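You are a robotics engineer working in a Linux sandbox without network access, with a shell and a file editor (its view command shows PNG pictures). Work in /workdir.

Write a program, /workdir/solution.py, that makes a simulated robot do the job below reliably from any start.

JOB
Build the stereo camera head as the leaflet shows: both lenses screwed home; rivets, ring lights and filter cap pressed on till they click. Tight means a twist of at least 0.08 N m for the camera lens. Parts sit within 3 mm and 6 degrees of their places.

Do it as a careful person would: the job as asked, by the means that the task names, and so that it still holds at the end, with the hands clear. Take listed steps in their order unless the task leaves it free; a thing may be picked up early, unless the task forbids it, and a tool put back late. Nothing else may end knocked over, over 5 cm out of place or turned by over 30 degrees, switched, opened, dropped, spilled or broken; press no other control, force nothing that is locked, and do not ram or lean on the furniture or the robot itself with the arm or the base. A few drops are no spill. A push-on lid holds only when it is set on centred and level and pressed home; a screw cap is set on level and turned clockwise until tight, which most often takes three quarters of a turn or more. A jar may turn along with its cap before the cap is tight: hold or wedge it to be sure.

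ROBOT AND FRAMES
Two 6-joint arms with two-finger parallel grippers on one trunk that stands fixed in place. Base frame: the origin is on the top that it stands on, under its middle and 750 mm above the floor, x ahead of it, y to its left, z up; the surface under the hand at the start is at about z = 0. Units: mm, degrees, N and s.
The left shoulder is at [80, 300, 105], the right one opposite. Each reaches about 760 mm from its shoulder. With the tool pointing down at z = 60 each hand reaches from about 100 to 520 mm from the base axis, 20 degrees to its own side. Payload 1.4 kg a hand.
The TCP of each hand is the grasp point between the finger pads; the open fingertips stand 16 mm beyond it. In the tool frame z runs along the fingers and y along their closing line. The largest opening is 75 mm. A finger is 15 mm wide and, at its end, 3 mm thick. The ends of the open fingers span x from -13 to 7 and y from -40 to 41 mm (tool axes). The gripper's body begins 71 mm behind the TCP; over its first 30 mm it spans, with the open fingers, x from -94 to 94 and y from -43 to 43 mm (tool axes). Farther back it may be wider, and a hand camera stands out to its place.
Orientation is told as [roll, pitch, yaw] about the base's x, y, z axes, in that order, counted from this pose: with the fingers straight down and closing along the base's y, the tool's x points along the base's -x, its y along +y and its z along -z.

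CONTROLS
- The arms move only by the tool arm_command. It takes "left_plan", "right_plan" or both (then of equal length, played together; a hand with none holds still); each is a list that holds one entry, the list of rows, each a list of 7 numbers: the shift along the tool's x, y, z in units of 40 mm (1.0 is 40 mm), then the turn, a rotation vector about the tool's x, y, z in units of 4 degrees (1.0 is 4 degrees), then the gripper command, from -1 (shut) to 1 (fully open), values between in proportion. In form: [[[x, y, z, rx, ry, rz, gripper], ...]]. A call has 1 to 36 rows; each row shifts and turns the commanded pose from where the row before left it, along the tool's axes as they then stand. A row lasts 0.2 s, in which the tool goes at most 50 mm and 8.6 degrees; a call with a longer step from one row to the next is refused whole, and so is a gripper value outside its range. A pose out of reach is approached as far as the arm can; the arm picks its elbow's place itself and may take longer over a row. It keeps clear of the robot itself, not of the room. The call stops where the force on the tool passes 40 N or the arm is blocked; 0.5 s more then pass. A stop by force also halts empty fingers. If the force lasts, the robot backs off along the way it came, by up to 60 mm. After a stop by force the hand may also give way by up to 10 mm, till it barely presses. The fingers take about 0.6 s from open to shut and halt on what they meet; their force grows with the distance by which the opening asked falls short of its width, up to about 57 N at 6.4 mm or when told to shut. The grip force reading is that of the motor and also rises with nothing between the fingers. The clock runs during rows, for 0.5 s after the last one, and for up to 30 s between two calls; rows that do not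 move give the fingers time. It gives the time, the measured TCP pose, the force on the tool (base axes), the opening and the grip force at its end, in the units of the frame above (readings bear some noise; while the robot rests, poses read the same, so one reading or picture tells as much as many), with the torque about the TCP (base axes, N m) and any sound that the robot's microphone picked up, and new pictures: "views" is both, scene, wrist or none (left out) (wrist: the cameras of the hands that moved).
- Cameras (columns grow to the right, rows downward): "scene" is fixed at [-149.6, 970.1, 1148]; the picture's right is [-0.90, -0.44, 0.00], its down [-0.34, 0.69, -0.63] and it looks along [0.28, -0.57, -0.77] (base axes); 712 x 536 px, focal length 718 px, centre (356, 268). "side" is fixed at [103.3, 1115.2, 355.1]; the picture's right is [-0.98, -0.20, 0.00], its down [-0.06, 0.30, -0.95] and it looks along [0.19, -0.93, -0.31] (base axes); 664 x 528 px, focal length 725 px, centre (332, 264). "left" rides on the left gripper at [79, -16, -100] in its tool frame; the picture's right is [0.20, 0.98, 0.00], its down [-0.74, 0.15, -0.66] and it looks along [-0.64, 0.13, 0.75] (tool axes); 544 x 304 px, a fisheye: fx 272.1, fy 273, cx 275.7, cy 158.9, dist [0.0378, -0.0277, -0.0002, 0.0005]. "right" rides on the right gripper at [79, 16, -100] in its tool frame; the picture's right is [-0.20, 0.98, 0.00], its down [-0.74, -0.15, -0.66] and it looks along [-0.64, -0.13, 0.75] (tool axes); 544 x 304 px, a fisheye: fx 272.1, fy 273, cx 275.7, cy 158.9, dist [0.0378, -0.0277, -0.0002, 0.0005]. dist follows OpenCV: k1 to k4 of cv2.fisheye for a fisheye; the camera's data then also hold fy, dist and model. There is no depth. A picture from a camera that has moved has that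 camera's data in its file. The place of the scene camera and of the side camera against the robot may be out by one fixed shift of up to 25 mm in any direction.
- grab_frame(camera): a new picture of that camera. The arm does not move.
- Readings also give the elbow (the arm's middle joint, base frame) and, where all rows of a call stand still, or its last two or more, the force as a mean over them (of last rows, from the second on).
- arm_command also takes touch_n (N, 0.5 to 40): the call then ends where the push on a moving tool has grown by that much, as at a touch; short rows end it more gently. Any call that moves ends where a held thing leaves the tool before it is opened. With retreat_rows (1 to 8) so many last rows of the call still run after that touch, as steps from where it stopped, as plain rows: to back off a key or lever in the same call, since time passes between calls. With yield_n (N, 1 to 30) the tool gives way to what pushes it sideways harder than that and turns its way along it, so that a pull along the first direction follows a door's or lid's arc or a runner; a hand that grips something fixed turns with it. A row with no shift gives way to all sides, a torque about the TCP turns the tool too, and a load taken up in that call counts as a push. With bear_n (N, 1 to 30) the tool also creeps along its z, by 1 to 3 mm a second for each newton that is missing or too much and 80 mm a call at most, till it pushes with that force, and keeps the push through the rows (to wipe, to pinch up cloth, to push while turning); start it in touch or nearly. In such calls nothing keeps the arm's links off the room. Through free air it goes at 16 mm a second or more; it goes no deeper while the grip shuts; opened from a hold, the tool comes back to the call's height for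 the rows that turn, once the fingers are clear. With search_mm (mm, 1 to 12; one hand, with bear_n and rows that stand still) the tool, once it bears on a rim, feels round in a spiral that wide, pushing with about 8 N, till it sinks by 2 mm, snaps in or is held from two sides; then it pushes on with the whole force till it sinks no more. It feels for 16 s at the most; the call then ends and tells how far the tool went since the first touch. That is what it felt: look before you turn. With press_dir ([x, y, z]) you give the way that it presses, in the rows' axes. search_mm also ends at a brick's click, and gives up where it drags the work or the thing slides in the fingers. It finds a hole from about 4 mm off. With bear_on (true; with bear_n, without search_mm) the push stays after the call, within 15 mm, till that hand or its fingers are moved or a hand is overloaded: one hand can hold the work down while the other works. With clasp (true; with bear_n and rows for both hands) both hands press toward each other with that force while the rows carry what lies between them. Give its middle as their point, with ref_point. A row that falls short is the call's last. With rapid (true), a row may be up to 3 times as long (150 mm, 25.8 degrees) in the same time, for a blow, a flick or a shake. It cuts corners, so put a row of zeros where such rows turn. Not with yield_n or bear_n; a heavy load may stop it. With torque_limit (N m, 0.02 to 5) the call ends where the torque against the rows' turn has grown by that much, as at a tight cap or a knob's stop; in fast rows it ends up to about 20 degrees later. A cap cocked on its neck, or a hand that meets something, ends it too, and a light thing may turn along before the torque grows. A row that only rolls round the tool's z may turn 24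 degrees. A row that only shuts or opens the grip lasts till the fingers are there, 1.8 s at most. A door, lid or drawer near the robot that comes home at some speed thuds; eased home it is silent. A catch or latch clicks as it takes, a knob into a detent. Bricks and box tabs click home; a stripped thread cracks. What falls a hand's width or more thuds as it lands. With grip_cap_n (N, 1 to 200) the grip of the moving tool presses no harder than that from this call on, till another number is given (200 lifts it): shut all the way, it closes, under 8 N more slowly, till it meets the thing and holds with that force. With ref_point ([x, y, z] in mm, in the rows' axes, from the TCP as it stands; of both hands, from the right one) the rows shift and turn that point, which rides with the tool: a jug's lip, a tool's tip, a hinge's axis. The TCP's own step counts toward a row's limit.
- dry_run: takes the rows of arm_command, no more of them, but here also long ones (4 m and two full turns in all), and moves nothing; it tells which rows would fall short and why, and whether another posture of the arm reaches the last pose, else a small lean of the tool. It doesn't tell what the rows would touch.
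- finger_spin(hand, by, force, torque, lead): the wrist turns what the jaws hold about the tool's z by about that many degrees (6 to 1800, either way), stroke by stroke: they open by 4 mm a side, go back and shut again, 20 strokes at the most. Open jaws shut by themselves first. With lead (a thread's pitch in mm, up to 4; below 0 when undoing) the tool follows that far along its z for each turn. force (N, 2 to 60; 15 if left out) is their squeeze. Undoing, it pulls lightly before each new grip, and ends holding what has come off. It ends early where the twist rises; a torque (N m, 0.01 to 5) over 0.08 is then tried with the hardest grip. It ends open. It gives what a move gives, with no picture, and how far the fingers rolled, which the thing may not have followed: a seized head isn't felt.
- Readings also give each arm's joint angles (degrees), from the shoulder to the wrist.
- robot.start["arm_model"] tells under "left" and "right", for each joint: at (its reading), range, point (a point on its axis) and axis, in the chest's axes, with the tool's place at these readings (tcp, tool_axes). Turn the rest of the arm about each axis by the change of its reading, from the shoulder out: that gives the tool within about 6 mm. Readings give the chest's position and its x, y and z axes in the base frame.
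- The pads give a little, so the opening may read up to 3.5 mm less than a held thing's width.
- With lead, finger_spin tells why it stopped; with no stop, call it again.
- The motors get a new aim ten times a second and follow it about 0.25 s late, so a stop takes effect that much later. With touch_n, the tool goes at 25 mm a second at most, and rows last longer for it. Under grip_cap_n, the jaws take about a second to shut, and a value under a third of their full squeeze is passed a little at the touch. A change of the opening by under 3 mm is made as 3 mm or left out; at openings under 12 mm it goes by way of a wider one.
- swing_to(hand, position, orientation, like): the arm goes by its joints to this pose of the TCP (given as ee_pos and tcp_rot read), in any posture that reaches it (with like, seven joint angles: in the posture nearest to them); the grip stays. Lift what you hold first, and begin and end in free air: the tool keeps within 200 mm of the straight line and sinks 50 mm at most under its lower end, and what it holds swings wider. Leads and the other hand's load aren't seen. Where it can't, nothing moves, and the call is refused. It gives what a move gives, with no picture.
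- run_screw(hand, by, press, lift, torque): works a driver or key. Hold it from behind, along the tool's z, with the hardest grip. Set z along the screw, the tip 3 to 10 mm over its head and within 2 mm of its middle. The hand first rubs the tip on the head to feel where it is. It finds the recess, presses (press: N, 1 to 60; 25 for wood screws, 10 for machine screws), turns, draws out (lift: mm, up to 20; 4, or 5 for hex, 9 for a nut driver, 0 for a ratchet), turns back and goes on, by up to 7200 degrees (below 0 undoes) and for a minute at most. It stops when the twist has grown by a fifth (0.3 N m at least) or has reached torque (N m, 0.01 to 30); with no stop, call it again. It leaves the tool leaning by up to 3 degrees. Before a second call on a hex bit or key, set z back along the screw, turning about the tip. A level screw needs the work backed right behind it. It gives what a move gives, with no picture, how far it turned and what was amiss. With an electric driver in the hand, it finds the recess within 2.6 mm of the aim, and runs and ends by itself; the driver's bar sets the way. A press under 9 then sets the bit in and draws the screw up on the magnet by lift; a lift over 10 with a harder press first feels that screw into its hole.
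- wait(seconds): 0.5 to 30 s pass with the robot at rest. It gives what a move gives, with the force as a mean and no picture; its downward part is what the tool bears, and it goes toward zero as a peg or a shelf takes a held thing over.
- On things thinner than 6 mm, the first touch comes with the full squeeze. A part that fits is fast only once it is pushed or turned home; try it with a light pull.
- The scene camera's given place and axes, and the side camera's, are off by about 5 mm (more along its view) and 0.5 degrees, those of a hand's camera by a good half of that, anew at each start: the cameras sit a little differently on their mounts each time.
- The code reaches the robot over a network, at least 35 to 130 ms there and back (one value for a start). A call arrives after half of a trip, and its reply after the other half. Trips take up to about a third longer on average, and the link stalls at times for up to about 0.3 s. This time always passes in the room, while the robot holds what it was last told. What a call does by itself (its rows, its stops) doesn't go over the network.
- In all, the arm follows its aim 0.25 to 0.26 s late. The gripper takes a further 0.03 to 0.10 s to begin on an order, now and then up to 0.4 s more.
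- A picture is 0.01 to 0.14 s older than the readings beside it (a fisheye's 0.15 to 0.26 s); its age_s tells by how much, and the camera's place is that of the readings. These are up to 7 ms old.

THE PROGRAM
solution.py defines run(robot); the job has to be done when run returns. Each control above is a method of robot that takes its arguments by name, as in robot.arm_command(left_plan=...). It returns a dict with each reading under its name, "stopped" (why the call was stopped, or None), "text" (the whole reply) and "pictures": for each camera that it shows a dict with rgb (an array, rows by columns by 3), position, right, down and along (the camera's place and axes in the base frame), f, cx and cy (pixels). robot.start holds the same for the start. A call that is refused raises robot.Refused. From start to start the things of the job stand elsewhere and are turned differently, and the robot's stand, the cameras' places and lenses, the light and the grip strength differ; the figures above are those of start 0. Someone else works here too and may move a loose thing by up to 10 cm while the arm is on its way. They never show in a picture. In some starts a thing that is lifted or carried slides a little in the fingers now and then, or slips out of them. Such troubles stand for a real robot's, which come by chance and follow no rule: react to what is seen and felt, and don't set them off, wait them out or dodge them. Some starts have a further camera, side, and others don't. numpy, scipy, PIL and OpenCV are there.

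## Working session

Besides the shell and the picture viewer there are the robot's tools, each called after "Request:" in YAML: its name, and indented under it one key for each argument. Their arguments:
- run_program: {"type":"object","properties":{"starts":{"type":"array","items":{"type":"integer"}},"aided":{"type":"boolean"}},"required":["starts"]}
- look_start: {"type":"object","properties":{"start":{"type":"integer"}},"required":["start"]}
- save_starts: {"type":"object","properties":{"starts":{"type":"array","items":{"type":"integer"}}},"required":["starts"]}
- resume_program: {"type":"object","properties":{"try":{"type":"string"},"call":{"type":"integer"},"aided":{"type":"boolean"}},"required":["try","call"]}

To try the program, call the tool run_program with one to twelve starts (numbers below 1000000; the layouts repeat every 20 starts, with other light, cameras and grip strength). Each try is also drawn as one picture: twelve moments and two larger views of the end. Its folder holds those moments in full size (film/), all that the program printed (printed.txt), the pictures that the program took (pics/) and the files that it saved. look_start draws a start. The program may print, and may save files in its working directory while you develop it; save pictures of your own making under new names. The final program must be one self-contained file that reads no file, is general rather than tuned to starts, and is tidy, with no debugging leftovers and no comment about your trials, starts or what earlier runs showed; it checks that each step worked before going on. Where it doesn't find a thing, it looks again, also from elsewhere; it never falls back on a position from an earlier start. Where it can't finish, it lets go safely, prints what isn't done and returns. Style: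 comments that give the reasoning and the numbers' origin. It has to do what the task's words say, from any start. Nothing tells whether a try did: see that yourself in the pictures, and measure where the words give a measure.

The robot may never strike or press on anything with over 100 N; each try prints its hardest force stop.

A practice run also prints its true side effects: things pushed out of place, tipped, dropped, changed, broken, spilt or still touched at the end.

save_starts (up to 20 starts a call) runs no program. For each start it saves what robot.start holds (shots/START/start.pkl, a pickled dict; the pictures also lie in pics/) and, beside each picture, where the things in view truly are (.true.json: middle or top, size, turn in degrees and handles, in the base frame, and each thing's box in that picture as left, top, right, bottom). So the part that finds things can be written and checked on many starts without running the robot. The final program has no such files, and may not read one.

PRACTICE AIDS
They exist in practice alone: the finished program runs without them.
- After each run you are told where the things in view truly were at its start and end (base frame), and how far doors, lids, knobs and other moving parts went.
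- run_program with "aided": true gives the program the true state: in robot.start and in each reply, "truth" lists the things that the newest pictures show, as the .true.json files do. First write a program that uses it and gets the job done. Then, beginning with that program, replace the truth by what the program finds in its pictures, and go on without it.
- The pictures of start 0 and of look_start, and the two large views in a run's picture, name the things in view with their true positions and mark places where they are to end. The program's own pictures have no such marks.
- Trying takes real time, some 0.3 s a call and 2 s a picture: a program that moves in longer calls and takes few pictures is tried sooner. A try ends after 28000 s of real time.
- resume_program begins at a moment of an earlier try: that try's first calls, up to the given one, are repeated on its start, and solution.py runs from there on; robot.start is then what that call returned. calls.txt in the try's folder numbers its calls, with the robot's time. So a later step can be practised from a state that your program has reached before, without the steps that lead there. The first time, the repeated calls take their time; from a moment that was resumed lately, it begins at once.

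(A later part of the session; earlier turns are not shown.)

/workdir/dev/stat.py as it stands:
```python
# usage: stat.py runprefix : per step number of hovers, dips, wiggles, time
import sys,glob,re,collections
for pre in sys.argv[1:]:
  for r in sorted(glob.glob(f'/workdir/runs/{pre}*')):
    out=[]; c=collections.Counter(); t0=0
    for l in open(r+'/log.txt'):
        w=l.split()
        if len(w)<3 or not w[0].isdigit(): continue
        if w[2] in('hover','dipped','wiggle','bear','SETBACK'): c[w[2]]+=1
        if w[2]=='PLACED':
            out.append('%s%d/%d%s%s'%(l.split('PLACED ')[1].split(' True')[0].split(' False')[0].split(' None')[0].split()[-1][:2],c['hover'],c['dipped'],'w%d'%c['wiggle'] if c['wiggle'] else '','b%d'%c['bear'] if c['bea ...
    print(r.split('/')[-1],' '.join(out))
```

Request:
run_program:
  starts: [65,61,48,51,53,56,57,58,59,64,66,63]

```text
start 65: the program ran to its end; ended at 1193 s after 690 calls; force stops 0; side effects: none; picture: runs/029_start65/film.png
truly, at the start (base frame, mm): camera housing middle [299.0, 218.0, 21.0], turned 42.0 degrees; dot projector middle [240.0, 645.0, 25.0], turned -92.0 degrees; face plate middle [375.0, 669.0, 28.0], turned 99.0 degrees; sensor board middle [301.0, 619.0, 18.0], turned -92.0 degrees; lens mount middle [237.0, 581.0, 17.0], turned -92.0 degrees; sensor board middle [297.0, 529.0, 18.0], turned -92.0 degrees; lens mount middle [234.0, 515.0, 17.0], turned -92.0 degrees; push rivet middle [273.0, -73.0, 21.0], turned -93.0 degrees; push rivet middle [270.0, -123.0, 21.0], turned -93.0 degrees; push rivet middle [267.0, -173.0, 21.0], turned -93.0 degrees; push rivet middle [264.0, -223.0, 21.0], turned -93.0 degrees; camera lens middle [354.0, -93.0, 22.0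], turned -93.0 degrees; camera lens middle [350.0, -159.0, 22.0], turned -93.0 degrees; ring light middle [419.0, -109.0, 10.0], turned -93.0 degrees; ring light middle [414.0, -204.0, 10.0], turned -93.0 degrees; filter cap middle [347.0, -221.0, 12.0], turned -93.0 degrees
truly, at the end (base frame, mm): camera housing middle [182.0, -9.0, 21.0], turned 72.0 degrees; dot projector middle [182.0, -9.0, 39.0], turned 72.0 degrees; face plate middle [183.0, -9.0, 52.0], turned -108.0 degrees; sensor board middle [167.0, -56.0, 28.0], turned -108.0 degrees; lens mount middle [167.0, -56.0, 42.0], turned -110.0 degrees; sensor board middle [198.0, 39.0, 28.0], turned -108.0 degrees; lens mount middle [198.0, 39.0, 42.0], turned -109.0 degrees; push rivet middle [123.0, -85.0, 44.0], turned -66.0 degrees; push rivet middle [241.0, 67.0, 44.0], turned -140.0 degrees; push rivet middle [185.0, -105.0, 44.0], turned -80.0 degrees; push rivet middle [179.0, 87.0, 44.0], turned 8.0 degrees; camera lens middle [167.0, -56.0, 65.0], turned -113.0 degrees; camera lens middle [198.0, 39.0, 65.0], turned -112.0 degrees; ring light middle [167.0, -56.0, 52.0], turned -111.0 degrees; ring light middle [198.0, 39.0, 52.0], turned -113.0 degrees; filter cap middle [182.0, -9.0, 54.0], turned -110.0 degrees
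ALL DONE

start 61: the program ran to its end; ended at 1228 s after 720 calls; force stops 0; side effects: none; picture: runs/029_start61/film.png
truly, at the start (base frame, mm): camera housing middle [278.0, 71.0, 21.0], turned 62.0 degrees; dot projector middle [186.0, 538.0, 25.0], turned -86.0 degrees; face plate middle [319.0, 447.0, 28.0], turned -91.0 degrees; sensor board middle [250.0, 520.0, 18.0], turned -86.0 degrees; lens mount middle [191.0, 474.0, 17.0], turned -86.0 degrees; sensor board middle [257.0, 430.0, 20.0], turned -86.0 degrees; lens mount middle [196.0, 408.0, 17.0], turned -86.0 degrees; push rivet middle [218.0, -145.0, 21.0], turned -90.0 degrees; push rivet middle [218.0, -195.0, 21.0], turned -90.0 degrees; push rivet middle [218.0, -245.0, 21.0], turned -90.0 degrees; push rivet middle [218.0, -295.0, 21.0], turned -90.0 degrees; camera lens middle [300.0, -160.0, 22.0], turned -90.0 degrees; camera lens middle [300.0, -226.0, 22.0], turned -90.0 degrees; ring light middle [366.0, -172.0, 10.0], turned -90.0 degrees; ring light middle [366.0, -268.0, 10.0], turned -90.0 degrees; filter cap middle [300.0, -288.0, 12.0], turned -90.0 degrees
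truly, at the end (base frame, mm): camera housing middle [225.0, -26.0, 21.0], turned 2.0 degrees; dot projector middle [225.0, -26.0, 39.0], turned 92.0 degrees; face plate middle [224.0, -26.0, 52.0], turned -178.0 degrees; sensor board middle [275.0, -24.0, 28.0], turned -179.0 degrees; lens mount middle [274.0, -24.0, 42.0], turned -179.0 degrees; sensor board middle [175.0, -28.0, 28.0], turned -179.0 degrees; lens mount middle [174.0, -28.0, 42.0], turned -180.0 degrees; push rivet middle [133.0, 3.0, 44.0], turned -57.0 degrees; push rivet middle [316.0, -55.0, 44.0], turned -86.0 degrees; push rivet middle [136.0, -62.0, 44.0], turned 14.0 degrees; push rivet middle [314.0, 10.0, 44.0], turned -57.0 degrees; camera lens middle [174.0, -28.0, 65.0], turned -46.0 degrees; camera lens middle [274.0, -24.0, 65.0], turned -61.0 degrees; ring light middle [174.0, -27.0, 52.0], turned -90.0 degrees; ring light middle [274.0, -24.0, 52.0], turned -119.0 degrees; filter cap middle [225.0, -26.0, 54.0], turned -30.0 degrees
ALL DONE

start 48: the program ran to its end; ended at 1284 s after 733 calls; force stops 0; side effects: none; picture: runs/029_start48/film.png
truly, at the start (base frame, mm): camera housing middle [262.0, 87.0, 21.0], turned 179.0 degrees; dot projector middle [242.0, 430.0, 25.0], turned -87.0 degrees; face plate middle [375.0, 466.0, 24.0], turned 58.0 degrees; sensor board middle [305.0, 410.0, 19.0], turned -87.0 degrees; lens mount middle [245.0, 366.0, 17.0], turned -87.0 degrees; sensor board middle [309.0, 320.0, 18.0], turned -87.0 degrees; lens mount middle [248.0, 300.0, 17.0], turned -87.0 degrees; push rivet middle [265.0, -248.0, 21.0], turned -86.0 degrees; push rivet middle [269.0, -298.0, 21.0], turned -86.0 degrees; push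 rivet middle [272.0, -348.0, 21.0], turned -86.0 degrees; push rivet middle [275.0, -398.0, 21.0], turned -86.0 degrees; camera lens middle [348.0, -258.0, 22.0], turned -86.0 degrees; camera lens middle [352.0, -324.0, 22.0], turned -86.0 degrees; ring light middle [415.0, -266.0, 10.0], turned -86.0 degrees; ring light middle [421.0, -361.0, 10.0], turned -86.0 degrees; filter cap middle [356.0, -386.0, 12.0], turned -86.0 degrees
truly, at the end (base frame, mm): camera housing middle [211.0, -56.0, 21.0], turned -150.0 degrees; dot projector middle [211.0, -56.0, 39.0], turned -150.0 degrees; face plate middle [210.0, -56.0, 52.0], turned -151.0 degrees; sensor board middle [168.0, -81.0, 28.0], turned -151.0 degrees; lens mount middle [254.0, -32.0, 42.0], turned -151.0 degrees; sensor board middle [254.0, -31.0, 28.0], turned -151.0 degrees; lens mount middle [167.0, -81.0, 42.0], turned -152.0 degrees; push rivet middle [273.0, 16.0, 44.0], turned -99.0 degrees; push rivet middle [148.0, -129.0, 44.0], turned -22.0 degrees; push rivet middle [306.0, -40.0, 44.0], turned -25.0 degrees; push rivet middle [116.0, -73.0, 44.0], turned 6.0 degrees; camera lens middle [254.0, -32.0, 65.0], turned -115.0 degrees; camera lens middle [167.0, -81.0, 65.0], turned -26.0 degrees; ring light middle [254.0, -32.0, 52.0], turned -116.0 degrees; ring light middle [167.0, -81.0, 52.0], turned 66.0 degrees; filter cap middle [211.0, -56.0, 54.0], turned 50.0 degrees
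ALL DONE

start 51: the program ran to its end; ended at 1221 s after 710 calls; force stops 0; side effects: none; picture: runs/029_start51/film.png
truly, at the start (base frame, mm): camera housing middle [278.0, 126.0, 21.0], turned -42.0 degrees; dot projector middle [239.0, 565.0, 25.0], turned -91.0 degrees; face plate middle [344.0, 409.0, 25.0], turned -100.0 degrees; sensor board middle [301.0, 541.0, 18.0], turned -91.0 degrees; lens mount middle [239.0, 501.0, 17.0], turned -91.0 degrees; sensor board middle [300.0, 451.0, 19.0], turned -91.0 degrees; lens mount middle [238.0, 435.0, 17.0], turned -91.0 degrees; push rivet middle [260.0, -140.0, 21.0], turned -87.0 degrees; push rivet middle [262.0, -190.0, 21.0], turned -87.0 degrees; push rivet middle [265.0, -240.0, 21.0], turned -87.0 degrees; push rivet middle [268.0, -290.0, 21.0], turned -87.0 degrees; camera lens middle [343.0, -151.0, 22.0], turned -87.0 degrees; camera lens middle [346.0, -217.0, 22.0], turned -87.0 degrees; ring light middle [409.0, -159.0, 10.0], turned -87.0 degrees; ring light middle [414.0, -255.0, 10.0], turned -87.0 degrees; filter cap middle [349.0, -279.0, 12.0], turned -87.0 degrees
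truly, at the end (base frame, mm): camera housing middle [165.0, -17.0, 21.0], turned -102.0 degrees; dot projector middle [165.0, -16.0, 39.0], turned 79.0 degrees; face plate middle [166.0, -16.0, 52.0], turned 78.0 degrees; sensor board middle [155.0, -65.0, 28.0], turned -102.0 degrees; lens mount middle [155.0, -65.0, 42.0], turned -104.0 degrees; sensor board middle [176.0, 33.0, 28.0], turned -102.0 degrees; lens mount middle [176.0, 33.0, 42.0], turned -103.0 degrees; push rivet middle [152.0, 79.0, 44.0], turned -8.0 degrees; push rivet middle [178.0, -112.0, 44.0], turned -52.0 degrees; push rivet middle [216.0, 65.0, 44.0], turned -81.0 degrees; push rivet middle [114.0, -98.0, 44.0], turned -7.0 degrees; camera lens middle [176.0, 33.0, 65.0], turned -71.0 degrees; camera lens middle [155.0, -65.0, 65.0], turned -101.0 degrees; ring light middle [176.0, 33.0, 52.0], turned -99.0 degrees; ring light middle [155.0, -65.0, 52.0], turned -99.0 degrees; filter cap middle [165.0, -16.0, 54.0], turned -23.0 degrees
ALL DONE

start 53: the program ran to its end; ended at 1307 s after 754 calls; force stops 0; side effects: none; picture: runs/029_start53/film.png
truly, at the start (base frame, mm): camera housing middle [306.0, 136.0, 21.0], turned 133.0 degrees; dot projector middle [244.0, 588.0, 25.0], turned -89.0 degrees; face plate middle [397.0, 522.0, 28.0], turned -89.0 degrees; sensor board middle [306.0, 566.0, 18.0], turned -89.0 degrees; lens mount middle [245.0, 524.0, 17.0], turned -89.0 degrees; sensor board middle [308.0, 476.0, 18.0], turned -89.0 degrees; lens mount middle [246.0, 458.0, 17.0], turned -89.0 degrees; push rivet middle [266.0, -169.0, 21.0], turned -91.0 degrees; push rivet middle [265.0, -219.0, 21.0], turned -91.0 degrees; push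 rivet middle [264.0, -269.0, 21.0], turned -91.0 degrees; push rivet middle [264.0, -319.0, 21.0], turned -91.0 degrees; camera lens middle [348.0, -186.0, 22.0], turned -91.0 degrees; camera lens middle [347.0, -252.0, 22.0], turned -91.0 degrees; ring light middle [413.0, -198.0, 10.0], turned -91.0 degrees; ring light middle [412.0, -294.0, 10.0], turned -91.0 degrees; filter cap middle [346.0, -314.0, 12.0], turned -91.0 degrees
truly, at the end (base frame, mm): camera housing middle [178.0, -25.0, 21.0], turned 103.0 degrees; dot projector middle [178.0, -25.0, 39.0], turned 103.0 degrees; face plate middle [178.0, -25.0, 52.0], turned 103.0 degrees; sensor board middle [167.0, 23.0, 28.0], turned 104.0 degrees; lens mount middle [167.0, 24.0, 42.0], turned -78.0 degrees; sensor board middle [189.0, -74.0, 28.0], turned -78.0 degrees; lens mount middle [189.0, -73.0, 42.0], turned -78.0 degrees; push rivet middle [167.0, -121.0, 44.0], turned -59.0 degrees; push rivet middle [190.0, 70.0, 44.0], turned -62.0 degrees; push rivet middle [230.0, -106.0, 44.0], turned -33.0 degrees; push rivet middle [126.0, 56.0, 44.0], turned -4.0 degrees; camera lens middle [189.0, -73.0, 65.0], turned -93.0 degrees; camera lens middle [167.0, 24.0, 65.0], turned -17.0 degrees; ring light middle [189.0, -73.0, 52.0], turned -108.0 degrees; ring light middle [168.0, 24.0, 52.0], turned -18.0 degrees; filter cap middle [178.0, -25.0, 54.0], turned -3.0 degrees
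ALL DONE

start 56: the program ran to its end; ended at 1266 s after 737 calls; force stops 0; side effects: none; picture: runs/029_start56/film.png
truly, at the start (base frame, mm): camera housing middle [324.0, 115.0, 21.0], turned 142.0 degrees; dot projector middle [237.0, 519.0, 25.0], turned -90.0 degrees; face plate middle [369.0, 523.0, 27.0], turned -135.0 degrees; sensor board middle [299.0, 497.0, 18.0], turned -90.0 degrees; lens mount middle [237.0, 455.0, 17.0], turned -90.0 degrees; sensor board middle [299.0, 407.0, 18.0], turned -90.0 degrees; lens mount middle [237.0, 389.0, 17.0], turned -90.0 degrees; push rivet middle [276.0, -204.0, 21.0], turned -93.0 degrees; push rivet middle [273.0, -254.0, 21.0], turned -93.0 degrees; push rivet middle [271.0, -304.0, 21.0], turned -93.0 degrees; push rivet middle [268.0, -354.0, 21.0], turned -93.0 degrees; camera lens middle [357.0, -224.0, 22.0], turned -93.0 degrees; camera lens middle [354.0, -290.0, 22.0], turned -93.0 degrees; ring light middle [423.0, -240.0, 10.0], turned -93.0 degrees; ring light middle [417.0, -336.0, 10.0], turned -93.0 degrees; filter cap middle [350.0, -352.0, 12.0], turned -93.0 degrees
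truly, at the end (base frame, mm): camera housing middle [237.0, -54.0, 21.0], turned -158.0 degrees; dot projector middle [236.0, -54.0, 39.0], turned 112.0 degrees; face plate middle [237.0, -54.0, 52.0], turned -158.0 degrees; lens mount middle [190.0, -72.0, 42.0], turned -160.0 degrees; sensor board middle [190.0, -73.0, 28.0], turned -159.0 degrees; lens mount middle [283.0, -35.0, 42.0], turned -158.0 degrees; push rivet middle [333.0, -50.0, 44.0], turned -70.0 degrees; push rivet middle [141.0, -57.0, 44.0], turned -39.0 degrees; push rivet middle [309.0, 11.0, 44.0], turned -72.0 degrees; push rivet middle [165.0, -117.0, 44.0], turned -14.0 degrees; camera lens middle [283.0, -35.0, 65.0], turned -115.0 degrees; camera lens middle [190.0, -72.0, 65.0], turned -28.0 degrees; ring light middle [283.0, -35.0, 52.0], turned -117.0 degrees; ring light middle [190.0, -72.0, 52.0], turned 50.0 degrees; filter cap middle [236.0, -54.0, 54.0], turned -55.0 degrees; sensor tray middle [327.0, 452.0, 9.0], turned -90.0 degrees
ALL DONE

start 57: the program ran to its end; ended at 1495 s after 840 calls; force stops 0; side effects: none; picture: runs/029_start57/film.png
truly, at the start (base frame, mm): camera housing middle [227.0, 214.0, 21.0], turned 67.0 degrees; dot projector middle [244.0, 594.0, 25.0], turned -92.0 degrees; face plate middle [343.0, 605.0, 26.0], turned 79.0 degrees; sensor board middle [305.0, 570.0, 19.0], turned -92.0 degrees; lens mount middle [242.0, 530.0, 17.0], turned -92.0 degrees; sensor board middle [303.0, 480.0, 18.0], turned -92.0 degrees; lens mount middle [240.0, 464.0, 17.0], turned -92.0 degrees; push rivet middle [262.0, -101.0, 21.0], turned -86.0 degrees; push rivet middle [265.0, -151.0, 21.0], turned -86.0 degrees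; push rivet middle [269.0, -200.0, 21.0], turned -86.0 degrees; push rivet middle [273.0, -250.0, 21.0], turned -86.0 degrees; camera lens middle [345.0, -109.0, 22.0], turned -86.0 degrees; camera lens middle [350.0, -175.0, 22.0], turned -86.0 degrees; ring light middle [411.0, -116.0, 10.0], turned -86.0 degrees; ring light middle [419.0, -212.0, 10.0], turned -86.0 degrees; filter cap middle [354.0, -237.0, 12.0], turned -86.0 degrees
truly, at the end (base frame, mm): camera housing middle [172.0, -23.0, 21.0], turned 66.0 degrees; dot projector middle [172.0, -23.0, 39.0], turned 67.0 degrees; face plate middle [173.0, -22.0, 52.0], turned -114.0 degrees; sensor board middle [153.0, -68.0, 28.0], turned -114.0 degrees; lens mount middle [193.0, 23.0, 42.0], turned -116.0 degrees; sensor board middle [193.0, 23.0, 28.0], turned -113.0 degrees; lens mount middle [153.0, -68.0, 42.0], turned -116.0 degrees; push rivet middle [179.0, 73.0, 44.0], turned -108.0 degrees; push rivet middle [166.0, -119.0, 44.0], turned -63.0 degrees; push rivet middle [239.0, 47.0, 44.0], turned -106.0 degrees; push rivet middle [106.0, -93.0, 44.0], turned -31.0 degrees; camera lens middle [193.0, 23.0, 65.0], turned -98.0 degrees; camera lens middle [153.0, -68.0, 65.0], turned -94.0 degrees; ring light middle [193.0, 23.0, 52.0], turned -92.0 degrees; ring light middle [153.0, -68.0, 52.0], turned -91.0 degrees; filter cap middle [172.0, -23.0, 54.0], turned -92.0 degrees
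ALL DONE

start 58: the program ran to its end; ended at 1307 s after 727 calls; force stops 0; side effects: none; picture: runs/029_start58/film.png
truly, at the start (base frame, mm): camera housing middle [234.0, 87.0, 21.0], turned 89.0 degrees; dot projector middle [242.0, 525.0, 25.0], turned -89.0 degrees; face plate middle [354.0, 382.0, 27.0], turned -76.0 degrees; sensor board middle [304.0, 503.0, 18.0], turned -89.0 degrees; lens mount middle [242.0, 461.0, 17.0], turned -89.0 degrees; sensor board middle [305.0, 413.0, 19.0], turned -89.0 degrees; lens mount middle [243.0, 395.0, 17.0], turned -89.0 degrees; push rivet middle [264.0, -221.0, 21.0], turned -86.0 degrees; push rivet middle [268.0, -270.0, 21.0], turned -86.0 degrees; push rivet middle [272.0, -320.0, 21.0], turned -86.0 degrees; push rivet middle [275.0, -370.0, 21.0], turned -86.0 degrees; camera lens middle [347.0, -229.0, 22.0], turned -86.0 degrees; camera lens middle [352.0, -295.0, 22.0], turned -86.0 degrees; ring light middle [414.0, -236.0, 10.0], turned -86.0 degrees; ring light middle [421.0, -332.0, 10.0], turned -86.0 degrees; filter cap middle [357.0, -357.0, 12.0], turned -86.0 degrees
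truly, at the end (base frame, mm): camera housing middle [183.0, -25.0, 21.0], turned 74.0 degrees; dot projector middle [182.0, -25.0, 39.0], turned 75.0 degrees; face plate middle [183.0, -25.0, 52.0], turned 74.0 degrees; sensor board middle [197.0, 23.0, 28.0], turned -106.0 degrees; lens mount middle [196.0, 23.0, 42.0], turned -107.0 degrees; sensor board middle [169.0, -74.0, 28.0], turned -105.0 degrees; lens mount middle [169.0, -73.0, 42.0], turned -107.0 degrees; push rivet middle [176.0, 71.0, 44.0], turned -24.0 degrees; push rivet middle [189.0, -121.0, 44.0], turned -23.0 degrees; push rivet middle [239.0, 53.0, 44.0], turned -22.0 degrees; push rivet middle [127.0, -103.0, 44.0], turned 6.0 degrees; camera lens middle [196.0, 23.0, 65.0], turned -12.0 degrees; camera lens middle [169.0, -73.0, 65.0], turned -27.0 degrees; ring light middle [197.0, 23.0, 52.0], turned -101.0 degrees; ring light middle [170.0, -73.0, 52.0], turned -26.0 degrees; filter cap middle [182.0, -25.0, 54.0], turned 64.0 degrees
ALL DONE

start 59: the program ran to its end; ended at 1378 s after 805 calls; force stops 0; side effects: none; picture: runs/029_start59/film.png
truly, at the start (base frame, mm): camera housing middle [246.0, 139.0, 21.0], turned -109.0 degrees; dot projector middle [232.0, 593.0, 25.0], turned -80.0 degrees; face plate middle [331.0, 532.0, 29.0], turned -85.0 degrees; sensor board middle [297.0, 581.0, 18.0], turned -80.0 degrees; lens mount middle [243.0, 530.0, 17.0], turned -80.0 degrees; sensor board middle [312.0, 493.0, 18.0], turned -80.0 degrees; lens mount middle [254.0, 465.0, 17.0], turned -80.0 degrees; push rivet middle [259.0, -125.0, 21.0], turned -85.0 degrees; push rivet middle [263.0, -175.0, 21.0], turned -85.0 degrees; push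 rivet middle [267.0, -224.0, 21.0], turned -85.0 degrees; push rivet middle [272.0, -274.0, 21.0], turned -85.0 degrees; camera lens middle [342.0, -133.0, 22.0], turned -85.0 degrees; camera lens middle [347.0, -198.0, 22.0], turned -85.0 degrees; ring light middle [408.0, -139.0, 10.0], turned -85.0 degrees; ring light middle [417.0, -234.0, 10.0], turned -85.0 degrees; filter cap middle [353.0, -260.0, 12.0], turned -85.0 degrees
truly, at the end (base frame, mm): camera housing middle [163.0, -15.0, 21.0], turned -108.0 degrees; dot projector middle [162.0, -15.0, 39.0], turned 72.0 degrees; face plate middle [163.0, -14.0, 52.0], turned 72.0 degrees; sensor board middle [178.0, 33.0, 28.0], turned -108.0 degrees; lens mount middle [178.0, 33.0, 42.0], turned -108.0 degrees; lens mount middle [147.0, -62.0, 42.0], turned -110.0 degrees; push rivet middle [160.0, 81.0, 44.0], turned -118.0 degrees; push rivet middle [166.0, -111.0, 44.0], turned -42.0 degrees; push rivet middle [222.0, 61.0, 44.0], turned -117.0 degrees; push rivet middle [104.0, -91.0, 44.0], turned -10.0 degrees; camera lens middle [178.0, 33.0, 65.0], turned -102.0 degrees; camera lens middle [147.0, -62.0, 65.0], turned -105.0 degrees; ring light middle [179.0, 33.0, 52.0], turned -88.0 degrees; ring light middle [147.0, -62.0, 52.0], turned -103.0 degrees; filter cap middle [162.0, -15.0, 54.0], turned -103.0 degrees; sensor tray middle [332.0, 542.0, 9.0], turned -80.0 degrees
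ALL DONE

start 64: the program ran to its end; ended at 1225 s after 711 calls; force stops 0; side effects: none; picture: runs/029_start64/film.png
truly, at the start (base frame, mm): camera housing middle [261.0, 246.0, 21.0], turned 173.0 degrees; dot projector middle [235.0, 589.0, 25.0], turned -87.0 degrees; face plate middle [390.0, 528.0, 28.0], turned -87.0 degrees; sensor board middle [298.0, 569.0, 18.0], turned -87.0 degrees; lens mount middle [238.0, 525.0, 17.0], turned -87.0 degrees; sensor board middle [302.0, 479.0, 18.0], turned -87.0 degrees; lens mount middle [241.0, 460.0, 17.0], turned -87.0 degrees; push rivet middle [261.0, -116.0, 21.0], turned -90.0 degrees; push rivet middle [261.0, -166.0, 21.0], turned -90.0 degrees; push rivet middle [262.0, -216.0, 21.0], turned -90.0 degrees; push rivet middle [262.0, -266.0, 21.0], turned -90.0 degrees; camera lens middle [343.0, -131.0, 22.0], turned -90.0 degrees; camera lens middle [343.0, -197.0, 22.0], turned -90.0 degrees; ring light middle [409.0, -142.0, 10.0], turned -90.0 degrees; ring light middle [410.0, -238.0, 10.0], turned -90.0 degrees; filter cap middle [344.0, -259.0, 12.0], turned -90.0 degrees
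truly, at the end (base frame, mm): camera housing middle [192.0, 14.0, 21.0], turned 172.0 degrees; dot projector middle [192.0, 14.0, 39.0], turned 83.0 degrees; face plate middle [192.0, 15.0, 52.0], turned 173.0 degrees; sensor board middle [142.0, 21.0, 28.0], turned 171.0 degrees; lens mount middle [142.0, 21.0, 42.0], turned 171.0 degrees; sensor board middle [242.0, 8.0, 28.0], turned 171.0 degrees; lens mount middle [242.0, 8.0, 42.0], turned 171.0 degrees; push rivet middle [98.0, -6.0, 44.0], turned -39.0 degrees; push rivet middle [277.0, -30.0, 44.0], turned -83.0 degrees; push rivet middle [106.0, 59.0, 44.0], turned -9.0 degrees; push rivet middle [286.0, 35.0, 44.0], turned -69.0 degrees; camera lens middle [242.0, 8.0, 65.0], turned -86.0 degrees; camera lens middle [142.0, 21.0, 65.0], turned -41.0 degrees; ring light middle [242.0, 8.0, 52.0], turned -115.0 degrees; ring light middle [143.0, 21.0, 52.0], turned -100.0 degrees; filter cap middle [192.0, 14.0, 54.0], turned -24.0 degrees
ALL DONE

start 66: the program ran to its end; ended at 1233 s after 717 calls; force stops 0; side effects: none; picture: runs/029_start66/film.png
truly, at the start (base frame, mm): camera housing middle [248.0, 75.0, 21.0], turned 19.0 degrees; dot projector middle [250.0, 544.0, 25.0], turned -94.0 degrees; face plate middle [397.0, 523.0, 26.0], turned 120.0 degrees; sensor board middle [311.0, 517.0, 18.0], turned -94.0 degrees; lens mount middle [246.0, 480.0, 17.0], turned -94.0 degrees; sensor board middle [305.0, 427.0, 18.0], turned -94.0 degrees; lens mount middle [242.0, 414.0, 17.0], turned -94.0 degrees; push rivet middle [271.0, -150.0, 21.0], turned -93.0 degrees; push rivet middle [269.0, -200.0, 21.0], turned -93.0 degrees; push rivet middle [266.0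, -250.0, 21.0], turned -93.0 degrees; push rivet middle [263.0, -300.0, 21.0], turned -93.0 degrees; camera lens middle [352.0, -170.0, 22.0], turned -93.0 degrees; camera lens middle [349.0, -236.0, 22.0], turned -93.0 degrees; ring light middle [418.0, -185.0, 10.0], turned -93.0 degrees; ring light middle [413.0, -281.0, 10.0], turned -93.0 degrees; filter cap middle [346.0, -297.0, 12.0], turned -93.0 degrees
truly, at the end (base frame, mm): camera housing middle [214.0, -48.0, 21.0], turned 21.0 degrees; dot projector middle [214.0, -49.0, 39.0], turned 111.0 degrees; face plate middle [215.0, -48.0, 52.0], turned 21.0 degrees; sensor board middle [167.0, -66.0, 28.0], turned -160.0 degrees; lens mount middle [168.0, -66.0, 42.0], turned -161.0 degrees; sensor board middle [261.0, -30.0, 28.0], turned -159.0 degrees; lens mount middle [261.0, -30.0, 42.0], turned -159.0 degrees; push rivet middle [118.0, -50.0, 44.0], turned -54.0 degrees; push rivet middle [310.0, -46.0, 44.0], turned -71.0 degrees; push rivet middle [141.0, -111.0, 44.0], turned -41.0 degrees; push rivet middle [287.0, 15.0, 44.0], turned -103.0 degrees; camera lens middle [168.0, -66.0, 65.0], turned -104.0 degrees; camera lens middle [261.0, -30.0, 65.0], turned -117.0 degrees; ring light middle [168.0, -66.0, 52.0], turned -116.0 degrees; ring light middle [261.0, -30.0, 52.0], turned -42.0 degrees; filter cap middle [214.0, -49.0, 54.0], turned -56.0 degrees
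ALL DONE

start 63: the program ran to its end; ended at 1351 s after 771 calls; force stops 0; side effects: none; picture: runs/029_start63/film.png
truly, at the start (base frame, mm): camera housing middle [222.0, 79.0, 21.0], turned -159.0 degrees; dot projector middle [240.0, 460.0, 25.0], turned -93.0 degrees; face plate middle [380.0, 388.0, 28.0], turned 124.0 degrees; sensor board middle [300.0, 434.0, 18.0], turned -92.0 degrees; lens mount middle [237.0, 396.0, 17.0], turned -93.0 degrees; sensor board middle [296.0, 344.0, 18.0], turned -93.0 degrees; lens mount middle [234.0, 330.0, 17.0], turned -93.0 degrees; push rivet middle [277.0, -273.0, 21.0], turned -95.0 degrees; push rivet middle [273.0, -322.0, 21.0], turned -95.0 degrees; push rivet middle [269.0, -372.0, 21.0], turned -95.0 degrees; push rivet middle [265.0, -422.0, 21.0], turned -95.0 degrees; camera lens middle [358.0, -294.0, 22.0], turned -95.0 degrees; camera lens middle [352.0, -360.0, 22.0], turned -95.0 degrees; ring light middle [422.0, -311.0, 10.0], turned -95.0 degrees; ring light middle [415.0, -407.0, 10.0], turned -95.0 degrees; filter cap middle [347.0, -422.0, 12.0], turned -95.0 degrees
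truly, at the end (base frame, mm): camera housing middle [224.0, -46.0, 21.0], turned -159.0 degrees; dot projector middle [224.0, -46.0, 39.0], turned -159.0 degrees; face plate middle [224.0, -46.0, 52.0], turned -159.0 degrees; sensor board middle [176.0, -64.0, 28.0], turned -159.0 degrees; lens mount middle [177.0, -64.0, 42.0], turned -159.0 degrees; sensor board middle [270.0, -29.0, 28.0], turned -160.0 degrees; lens mount middle [271.0, -28.0, 42.0], turned -159.0 degrees; push rivet middle [128.0, -48.0, 44.0], turned -16.0 degrees; push rivet middle [320.0, -44.0, 44.0], turned -47.0 degrees; push rivet middle [151.0, -109.0, 44.0], turned -15.0 degrees; push rivet middle [297.0, 17.0, 44.0], turned -14.0 degrees; camera lens middle [177.0, -64.0, 65.0], turned -32.0 degrees; camera lens middle [271.0, -28.0, 65.0], turned -45.0 degrees; ring light middle [177.0, -64.0, 52.0], turned -30.0 degrees; ring light middle [271.0, -28.0, 52.0], turned 30.0 degrees; filter cap middle [224.0, -46.0, 54.0], turned 16.0 degrees
ALL DONE
```

```bash
cd /workdir; python dev/stat.py 029; grep -E 'SETBACK|LOST|CONFIRM|TURNED|stopped in|pop|Error|Traceback' runs/029_start*/log.txt | cut -c1-160
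```

```text
029_start48 bo2/2 bo2/2 mo3/1 mo2/2 pr2/1 pl2/2w8 ri1/2b2 ri2/2b3 ri3/3b3 ri2/1b3 le2/1 le3/1 ca3/1b1 li5/3b4 li2/1b4
029_start51 bo2/1 bo1/1 mo1/1 mo1/1 pr5/7 pl2/4w16 ri1/3b3 ri2/2b3 ri2/1b3 ri2/1b3 le3/1 le3/1 ca2/1b2 li2/1b4 li2/1b4
029_start53 bo2/1 bo1/2 mo3/1 mo2/2 pr2/1 pl3/2 ri2/1b3 ri3/4b3 ri9/10b3 ri2/2b3 le3/1 le2/1 ca3/1b3 li2/1b3 li4/3b4
029_start56 bo2/2 bo2/1 mo2/1 mo3/1 pr4/3 pl2/2w7 ri3/2b4 ri2/1b2 ri2/1b3 ri2/6b2 le2/1 le2/1 ca2/1b4 li2/1b4 li1/1b4
029_start57 bo3/1 bo1/1 mo2/1 mo3/2 pr3/1 pl6/4w21 ri2/1b2 ri3/2b3 ri6/5b3 ri4/31b3 le3/1 le1/1 ca2/1b2 li3/1b4 li3/1b4
029_start58 bo3/1 bo1/2 mo2/1 mo1/1 pr3/1 pl4/4w12 ri3/1b3 ri2/2b2 ri4/3b3 ri3/2b3 le3/1 le2/1 ca2/1b2 li2/1b5 li1/1b4
029_start59 bo2/1 bo2/1 mo4/1 mo1/1 pr5/4 pl1/2w5 ri1/3b3 ri3/2b3 ri3/2b3 ri2/8b4 le2/1 le3/1 ca3/1b2 li2/1w5b5 li1/1w2b5
029_start61 bo1/1 bo2/1 mo2/1 mo2/2 pr6/3 pl1/1 ri2/2b3 ri2/1b3 ri3/2b3 ri3/1b3 le2/1 le3/1 ca3/1b2 li2/2b5 li2/1b4
029_start63 bo2/2 bo2/2 mo2/2 mo3/1 pr2/1 pl3/2w8 ri3/5b2 ri3/2b4 ri2/1b3 ri2/1b3 le2/1 le2/1 ca3/2b2 li2/1b5 li12/19b4
029_start64 bo2/1 bo2/1 mo3/1 mo1/1 pr1/1 pl3/1 ri2/1b3 ri2/2b3 ri5/5b3 ri4/4b3 le1/1 le2/1 ca3/1b1 li2/1b5 li2/1b5
029_start65 bo2/1 bo3/1 mo2/1 mo2/1 pr2/1 pl2/2 ri5/3b3 ri2/4b3 ri3/1b3 ri2/2b4 le3/1 le2/1 ca2/1b5 li2/1b4 li1/1b4
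029_start66 bo1/1 bo2/1 mo1/2 mo2/1 pr2/1 pl2/2w1 ri5/3b3 ri2/2b3 ri3/1b2 ri3/1b3 le4/3 le2/1 ca2/1b5 li2/1b4 li1/1b4
runs/029_start48/log.txt:  38    54     TURNED 0.59 0.81 [-0.16  0.15  0.08  0.42  0.03 49.51]
runs/029_start48/log.txt:  38    54     TURNED 0.49 0.80 [-0.09 -0.28  0.16  0.13  0.   68.08]
runs/029_start48/log.txt:  38    54     TURNED 0.61 0.81 [-0.13  0.15  0.02  0.38  0.01 49.71]
runs/029_start48/log.txt: 268   415 SETBACK the dot projector has slid in the fingers
runs/029_start48/log.txt: 430   676   !! arm_command  heard: pop
runs/029_start51/log.txt:  23    34     TURNED 0.62 0.88 [-0.03 -0.02  0.04 -0.03 -0.1  84.88]
runs/029_start51/log.txt:  23    34     TURNED 0.54 0.86 [-0.2  -0.03  0.07  0.09  0.17 51.91]
runs/029_start53/log.txt:  23    33     TURNED 0.56 0.73 [-0.26 -0.26  0.07  0.24  0.42 55.33]
runs/029_start53/log.txt:  23    33     TURNED 0.55 0.76 [ -0.15  -0.07  -0.01   0.42   0.28 157.11]
runs/029_start53/log.txt: 443   706   !! arm_command  heard: pop
runs/029_start56/log.txt: 271   433 SETBACK the dot projector has slid in the fingers
runs/029_start56/log.txt: 319   507   !! arm_command stopped in row 9 (left hand): the held thing left the tool; the commanded pose is now the measured one stop
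runs/029_start56/log.txt: 319   507 SETBACK the left arm was stopped: stopped in row 9 (left hand): the held thing left the tool; the commanded pose is now the 
runs/029_start56/log.txt: 319   507 LOST face plate [239.56  74.04  91.14]
runs/029_start56/log.txt: 432   685   !! arm_command  heard: pop
runs/029_start56/log.txt: 463   732   !! arm_command  heard: pop
runs/029_start56/log.txt: 671  1153   !! arm_command  heard: pop
runs/029_start59/log.txt:  87   127 LOST housing [253.48 137.52   0.01]
runs/029_start59/log.txt:  87   127 SETBACK the housing isn't where it was
runs/029_start59/log.txt: 141   215 CONFIRM sensor board True
runs/029_start59/log.txt: 220   346 SETBACK the lens mount has slid in the fingers
runs/029_start59/log.txt: 224   353 LOST lens mount [161.97 475.99   0.  ]
runs/029_start59/log.txt: 224   353 SETBACK the lens mount isn't where it was
runs/029_start59/log.txt: 231   361     TURNED 0.60 0.83 [  0.16  -0.22  -0.01   3.26   0.32 133.43]
runs/029_start59/log.txt: 237   372     TURNED 0.53 0.77 [ 0.11 -0.15 -0.06  1.74 -0.43 45.75]
runs/029_start59/log.txt: 246   384 CONFIRM lens mount True
runs/029_start63/log.txt: 738  1294 SETBACK the ring light won't go in
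runs/029_start64/log.txt: 201   312 LOST lens mount [267.56 458.17   4.28]
runs/029_start64/log.txt: 201   312 SETBACK the lens mount isn't where it was
runs/029_start64/log.txt: 208   320 CONFIRM lens mount True
runs/029_start65/log.txt: 658  1140 CONFIRM ring light True
runs/029_start66/log.txt:  23    34     TURNED 0.65 0.83 [ 0.01 -0.04 -0.02  0.05  0.09 75.94]
```

```bash
cd /workdir && ls && cat build.sh && wc -l src/*.py && [ -d src_029 ] || cp -r src src_029; ls -d src_*
```

```text
__pycache__
build.sh
dev
exp1.py
exp2.py
exp3.py
exp4.py
exp5.py
exp6.py
explib.py
explib2.py
kin.py
mont.py
pics
runs
shots
solution.py
src
src_024
src_025
start0
tmp
#!/bin/bash
# usage: build.sh dev extra.py | build.sh final
cd /workdir
if [ "$1" = final ]; then cat src/*.py | grep -v '# DEV$' > solution.py
else cat src/*.py dev/hooks.py $2 > solution.py; fi
python -m py_compile solution.py
    78 src/a_geom.py
   212 src/b_shape.py
   288 src/c_view.py
   106 src/d_parts.py
    92 src/e_belief.py
   350 src/f_arm.py
   283 src/g_watch.py
   181 src/h_hands.py
   462 src/i_job.py
  2052 total
src_024
src_025
src_029
```

```bash
cd /workdir && cat src/a_geom.py src/b_shape.py
```

```text
import copy
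import math
import re

import cv2
import numpy as np
from scipy.spatial.transform import Rotation

# ---------------------------------------------------------------------------------------------
# Poses are 4 x 4 matrices in mm. A "twist" is a shift in mm and a turn in degrees.
# ---------------------------------------------------------------------------------------------

FINGERS_DOWN = np.diag([-1.0, 1.0, -1.0])   # the tool's axes at roll = pitch = yaw = 0
UP = np.array([0.0, 0.0, 1.0])


def turn(vector):
    """Rotation matrix of a rotation vector in degrees."""
    return cv2.Rodrigues(np.radians(np.asarray(vector, float)))[0]


def turn_of(R):
    """Rotation vector in degrees of a rotation matrix."""
    return np.degrees(Rotation.from_matrix(R).as_rotvec())


def frame(p=(0, 0, 0), R=np.eye(3)):
    T = np.eye(4)
    T[:3, :3], T[:3, 3] = R, p
    return T


def flat(x=0.0, y=0.0, z=0.0, yaw=0.0):
    return frame((x, y, z), turn((0, 0, yaw)))


def inv(T):
    return frame(-T[:3, :3].T @ T[:3, 3], T[:3, :3].T)


def apply(T, points):
    return np.asarray(points, float) @ T[:3, :3].T + T[:3, 3]


def moved(T, twist):
    """T shifted along and turned about the outer frame's axes, round its own origin."""
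    return frame(T[:3, 3] + twist[:3], turn(twist[3:]) @ T[:3, :3])


def gap(A, B):
    """The twist that takes A to B."""
    return np.r_[B[:3, 3] - A[:3, 3], turn_of(B[:3, :3] @ A[:3, :3].T)]


def raised(T, dz):
    return frame(T[:3, 3] + dz * UP, T[:3, :3])


def wrap(angle, period=360.0):
    return (angle + period / 2) % period - period / 2


def yaw_of(T):
    """Heading of a thing or of the tool; the y axis serves for both."""
    return math.degrees(math.atan2(-T[0, 1], T[1, 1]))


def tilt_of(T):
    return math.degrees(math.acos(np.clip(T[2, 2], -1, 1)))


def norm(v):
    return float(np.linalg.norm(v))


def tool_down(p, yaw, pitch=0.0):
    """Tool pose with the fingers down; a pitch below 0 swings them away from the camera."""
    return frame(p, turn((0, 0, yaw)) @ turn((0, pitch, 0)) @ FINGERS_DOWN)


# ---------------------------------------------------------------------------------------------
# Shapes. Every part is a stack of upright prisms with holes; the fingers are convex hulls.
# An edge is cut into pieces of a few mm, and each piece is looked at in SUB places.
# ---------------------------------------------------------------------------------------------

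SUB = 4
PIECE = 4.0


def line_pieces(a, b, count=None):
    """Points and tangents, pieces x SUB x 3 each, of the straight edge from a to b."""
    a, b = np.asarray(a, float), np.asarray(b, float)
    count = count or max(1, round(norm(b - a) / PIECE))
    share = (np.arange(count * SUB).reshape(count, SUB, 1) + 0.5) / (count * SUB)
    points = a + share * (b - a)
    return points, np.broadcast_to((b - a) / norm(b - a), points.shape)


class Circle:
    def __init__(self, diameter, x=0.0, y=0.0):
        self.r, self.c = diameter / 2, np.array([x, y], float)

    def holds(self, p):
        return ((p[..., :2] - self.c) ** 2).sum(-1) < self.r ** 2

    def span(self, o, d):
        """From which t to which t the rays o + t d run inside."""
        o, d = o[:2] - self.c, d[:, :2]
        a, b = (d * d).sum(1) + 1e-12, d @ o
        half = np.sqrt(np.maximum(b * b - a * (o @ o - self.r ** 2), 0))
        return (-b - half) / a, (-b + half) / a

    def rim(self, z):
        count = max(8, min(round(2 * np.pi * self.r / 2.5), 20), round(2 * np.pi * self.r / PIECE))
        a = (np.arange(count * SUB).reshape(count, SUB) + 0.5) * 2 * np.pi / (count * SUB)
        x, y, zero = np.cos(a), np.sin(a), 0 * a
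        return [(np.stack([self.c[0] + self.r * x, self.c[1] + self.r * y, zero + z], -1),
                 np.stack([-y, x, zero], -1))]

    def corners(self):
        return []

    def flanks(self, eye):
        """Where the outline of the round side runs as seen from the eye."""
        v = eye[:2] - self.c
        if norm(v) < 1.05 * self.r:
            return []
        a, b = math.atan2(v[1], v[0]), math.acos(self.r / norm(v))
        return [self.c + self.r * np.array([math.cos(a + s), math.sin(a + s)]) for s in (b, -b)]


class Rectangle:
    def __init__(self, length, width, x=0.0, y=0.0):
        self.h, self.c = np.array([length, width], float) / 2, np.array([x, y], float)

    def holds(self, p):
        return (np.abs(p[..., :2] - self.c) < self.h).all(-1)

    def span(self, o, d):
        d = np.where(np.abs(d[:, :2]) < 1e-9, 1e-9, d[:, :2])
        a, b = (self.c - self.h - o[:2]) / d, (self.c + self.h - o[:2]) / d
        return np.minimum(a, b).max(1), np.maximum(a, b).min(1)

    def rim(self, z):
        c = self.corners()
        return [line_pieces(np.r_[c[i - 1], z], np.r_[c[i], z]) for i in range(4)]

    def corners(self):
        return self.c + self.h * np.array([[1, 1], [-1, 1], [-1, -1], [1, -1]])


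class Prism:
    """An outline drawn up from one height to another. weight says how far its edges are trusted."""

    def __init__(self, outline, foot, top, holes=(), weight=1.0):
        self.outline, self.foot, self.top, self.holes, self.weight = outline, foot, top, holes, weight

    def holds(self, p):
        inside = (p[..., 2] > self.foot) & (p[..., 2] < self.top) & self.outline.holds(p)
        for hole in self.holes:
            inside &= ~hole.holds(p)
        return inside

    def crossed(self, o, d, end):
        """How much of each ray, from t = 0 to end, lies in the material."""
        dz = np.where(np.abs(d[:, 2]) < 1e-9, 1e-9, d[:, 2])
        a, b = (self.foot - o[2]) / dz, (self.top - o[2]) / dz
        near, far = self.outline.span(o, d)
        near = np.maximum(np.maximum(near, np.minimum(a, b)), 0)
        far = np.minimum(np.minimum(far, np.maximum(a, b)), end)
        length = np.maximum(far - near, 0)
        for hole in self.holes:
            a, b = hole.span(o, d)
            length = length - np.maximum(np.minimum(b, far) - np.maximum(a, near), 0)
        return length

    def shifted(self, offset):
        def carry(shape):
            other = copy.copy(shape)
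            other.c = shape.c + offset[:2]
            return other
        return Prism(carry(self.outline), self.foot + offset[2], self.top + offset[2],
                     [carry(h) for h in self.holes], self.weight)


class Hull:
    """A convex solid between two rings of corners."""

    def __init__(self, first, second):
        self.rails = list(zip(first, second))


def hidden(solids, eye, points):
    """Which points the solids hide from the eye; the last 0.7 mm of a ray may graze its own edge."""
    d = points - eye
    reach = np.linalg.norm(d, axis=1)
    d = d / reach[:, None]
    covered = np.zeros(len(points), bool)
    for solid in solids:
        covered |= solid.crossed(eye, d, reach - 0.7) > 0.02
    return covered


class Body:
    """Prisms that move as one, with the edges that a picture can show of them."""

    def __init__(self, prisms):
        self.prisms = list(prisms)
        edges = []
        for prism in self.prisms:
            for shape in (prism.outline, *prism.holes) if prism.weight else ():
                runs = shape.rim(prism.top) + shape.rim(prism.foot)
                runs += [line_pieces(np.r_[c, prism.foot], np.r_[c, prism.top]) for c in shape.corners()]
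                edges += [(p, t, np.full(len(p), prism.weight)) for p, t in runs]
        points, tangents, weights = (np.concatenate(part) for part in zip(*edges))
        # Probe the four quadrants round each piece: one full is a ridge, three a groove (its
        # shade is soft, so it counts less), two or four a seam that no picture shows.
        t = tangents[:, 1]
        across = np.where(np.abs(t[:, 2:]) > 0.5, [1.0, 0, 0], np.cross(t, UP))
        over = np.cross(t, across)
        full = 0
        for a in (-0.1, 0.1):
            for b in (-0.1, 0.1):
                probe = points[:, 1] + a * across + b * over
                full = full + np.any([prism.holds(probe) for prism in self.prisms], axis=0)
        keep = full % 2 == 1
        self.edges = points[keep], tangents[keep], (weights * np.where(full == 3, 0.3, 1))[keep]

    def seen_from(self, eye):
        """Points, tangents and weights of the pieces that the body itself doesn't hide."""
        edges = [self.edges]
        for prism in self.prisms:
            if prism.weight and isinstance(prism.outline, Circle):
                for c in prism.outline.flanks(eye):
                    p, t = line_pieces(np.r_[c, prism.foot], np.r_[c, prism.top])
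                    edges.append((p, t, np.full(len(p), prism.weight)))
        points, tangents, weights = (np.concatenate(part) for part in zip(*edges))
        shown = ~hidden(self.prisms, eye, points[:, ::SUB - 1].reshape(-1, 3)).reshape(-1, 2).any(1)
        return points[shown], tangents[shown], weights[shown]


class Group:
    """Bodies that move as one, each with its pose in the group."""

    def __init__(self, members):
        self.members = members

    def seen_from(self, eye):
        edges = []
        for body, T in self.members:
            points, tangents, weights = body.seen_from(apply(inv(T), eye))
            edges.append((apply(T, points), tangents @ T[:3, :3].T, weights))
        points, tangents, weights = (np.concatenate(part) for part in zip(*edges))
        ends = points[:, ::SUB - 1].reshape(-1, 3)
        covered = np.any([hidden(body.prisms, apply(inv(T), eye), apply(inv(T), ends)) for body, T in self.members], 0)
        shown = ~covered.reshape(-1, 2).any(1)
        return points[shown], tangents[shown], weights[shown]


class Fingers:
    """Both fingers in the tool's frame, as the hand camera's pictures show them: wedges 13 mm wide
    and 2.8 mm thick at the tip, with an upright front and a back that slopes away from the camera."""

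    TIP = 16.0
    LEVELS = [(TIP, -7.0, 2.8, 2.8), (-10.7, -30.7, 7.5, 5.0), (-52.0, -68.0, 24.3, 14.0), (-66.0, -68.0, 25.5, 14.0)]
    FRONT = 5.9     # LEVELS: z, x of the back, thickness at the front and at the back

    def __init__(self, opening, margin=0.0):
        self.hulls, runs = [], []
        for side in (1, -1):
            def at(x, y, z):
                return np.array([x, side * (opening / 2 + y), z])
            rings = [[at(self.FRONT + margin, -margin, z), at(self.FRONT + margin, front + margin, z),
                      at(back - margin, -margin, z), at(back - margin, rear + margin, z)]
                     for z, back, front, rear in self.LEVELS]
            for corner in rings[0]:
                corner[2] += margin
            self.hulls += [Hull(a, b) for a, b in zip(rings, rings[1:])]
            tip, knee, root = rings[:3]
            runs += [line_pieces(tip[0], tip[1]), line_pieces(tip[0], tip[2]), line_pieces(tip[1], knee[1]),
                     line_pieces(knee[1], (2 * root[1] + knee[1]) / 3), line_pieces(tip[2], knee[2])]
        points, tangents = (np.concatenate(part) for part in zip(*runs))
        self.edges = points, tangents, np.ones(len(points))

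    def seen_from(self, eye):
        return self.edges

    def points(self):
        """Points along the corners of both fingers."""
        return np.array([a + s * (b - a) for hull in self.hulls for a, b in hull.rails for s in np.arange(6) / 6])
```

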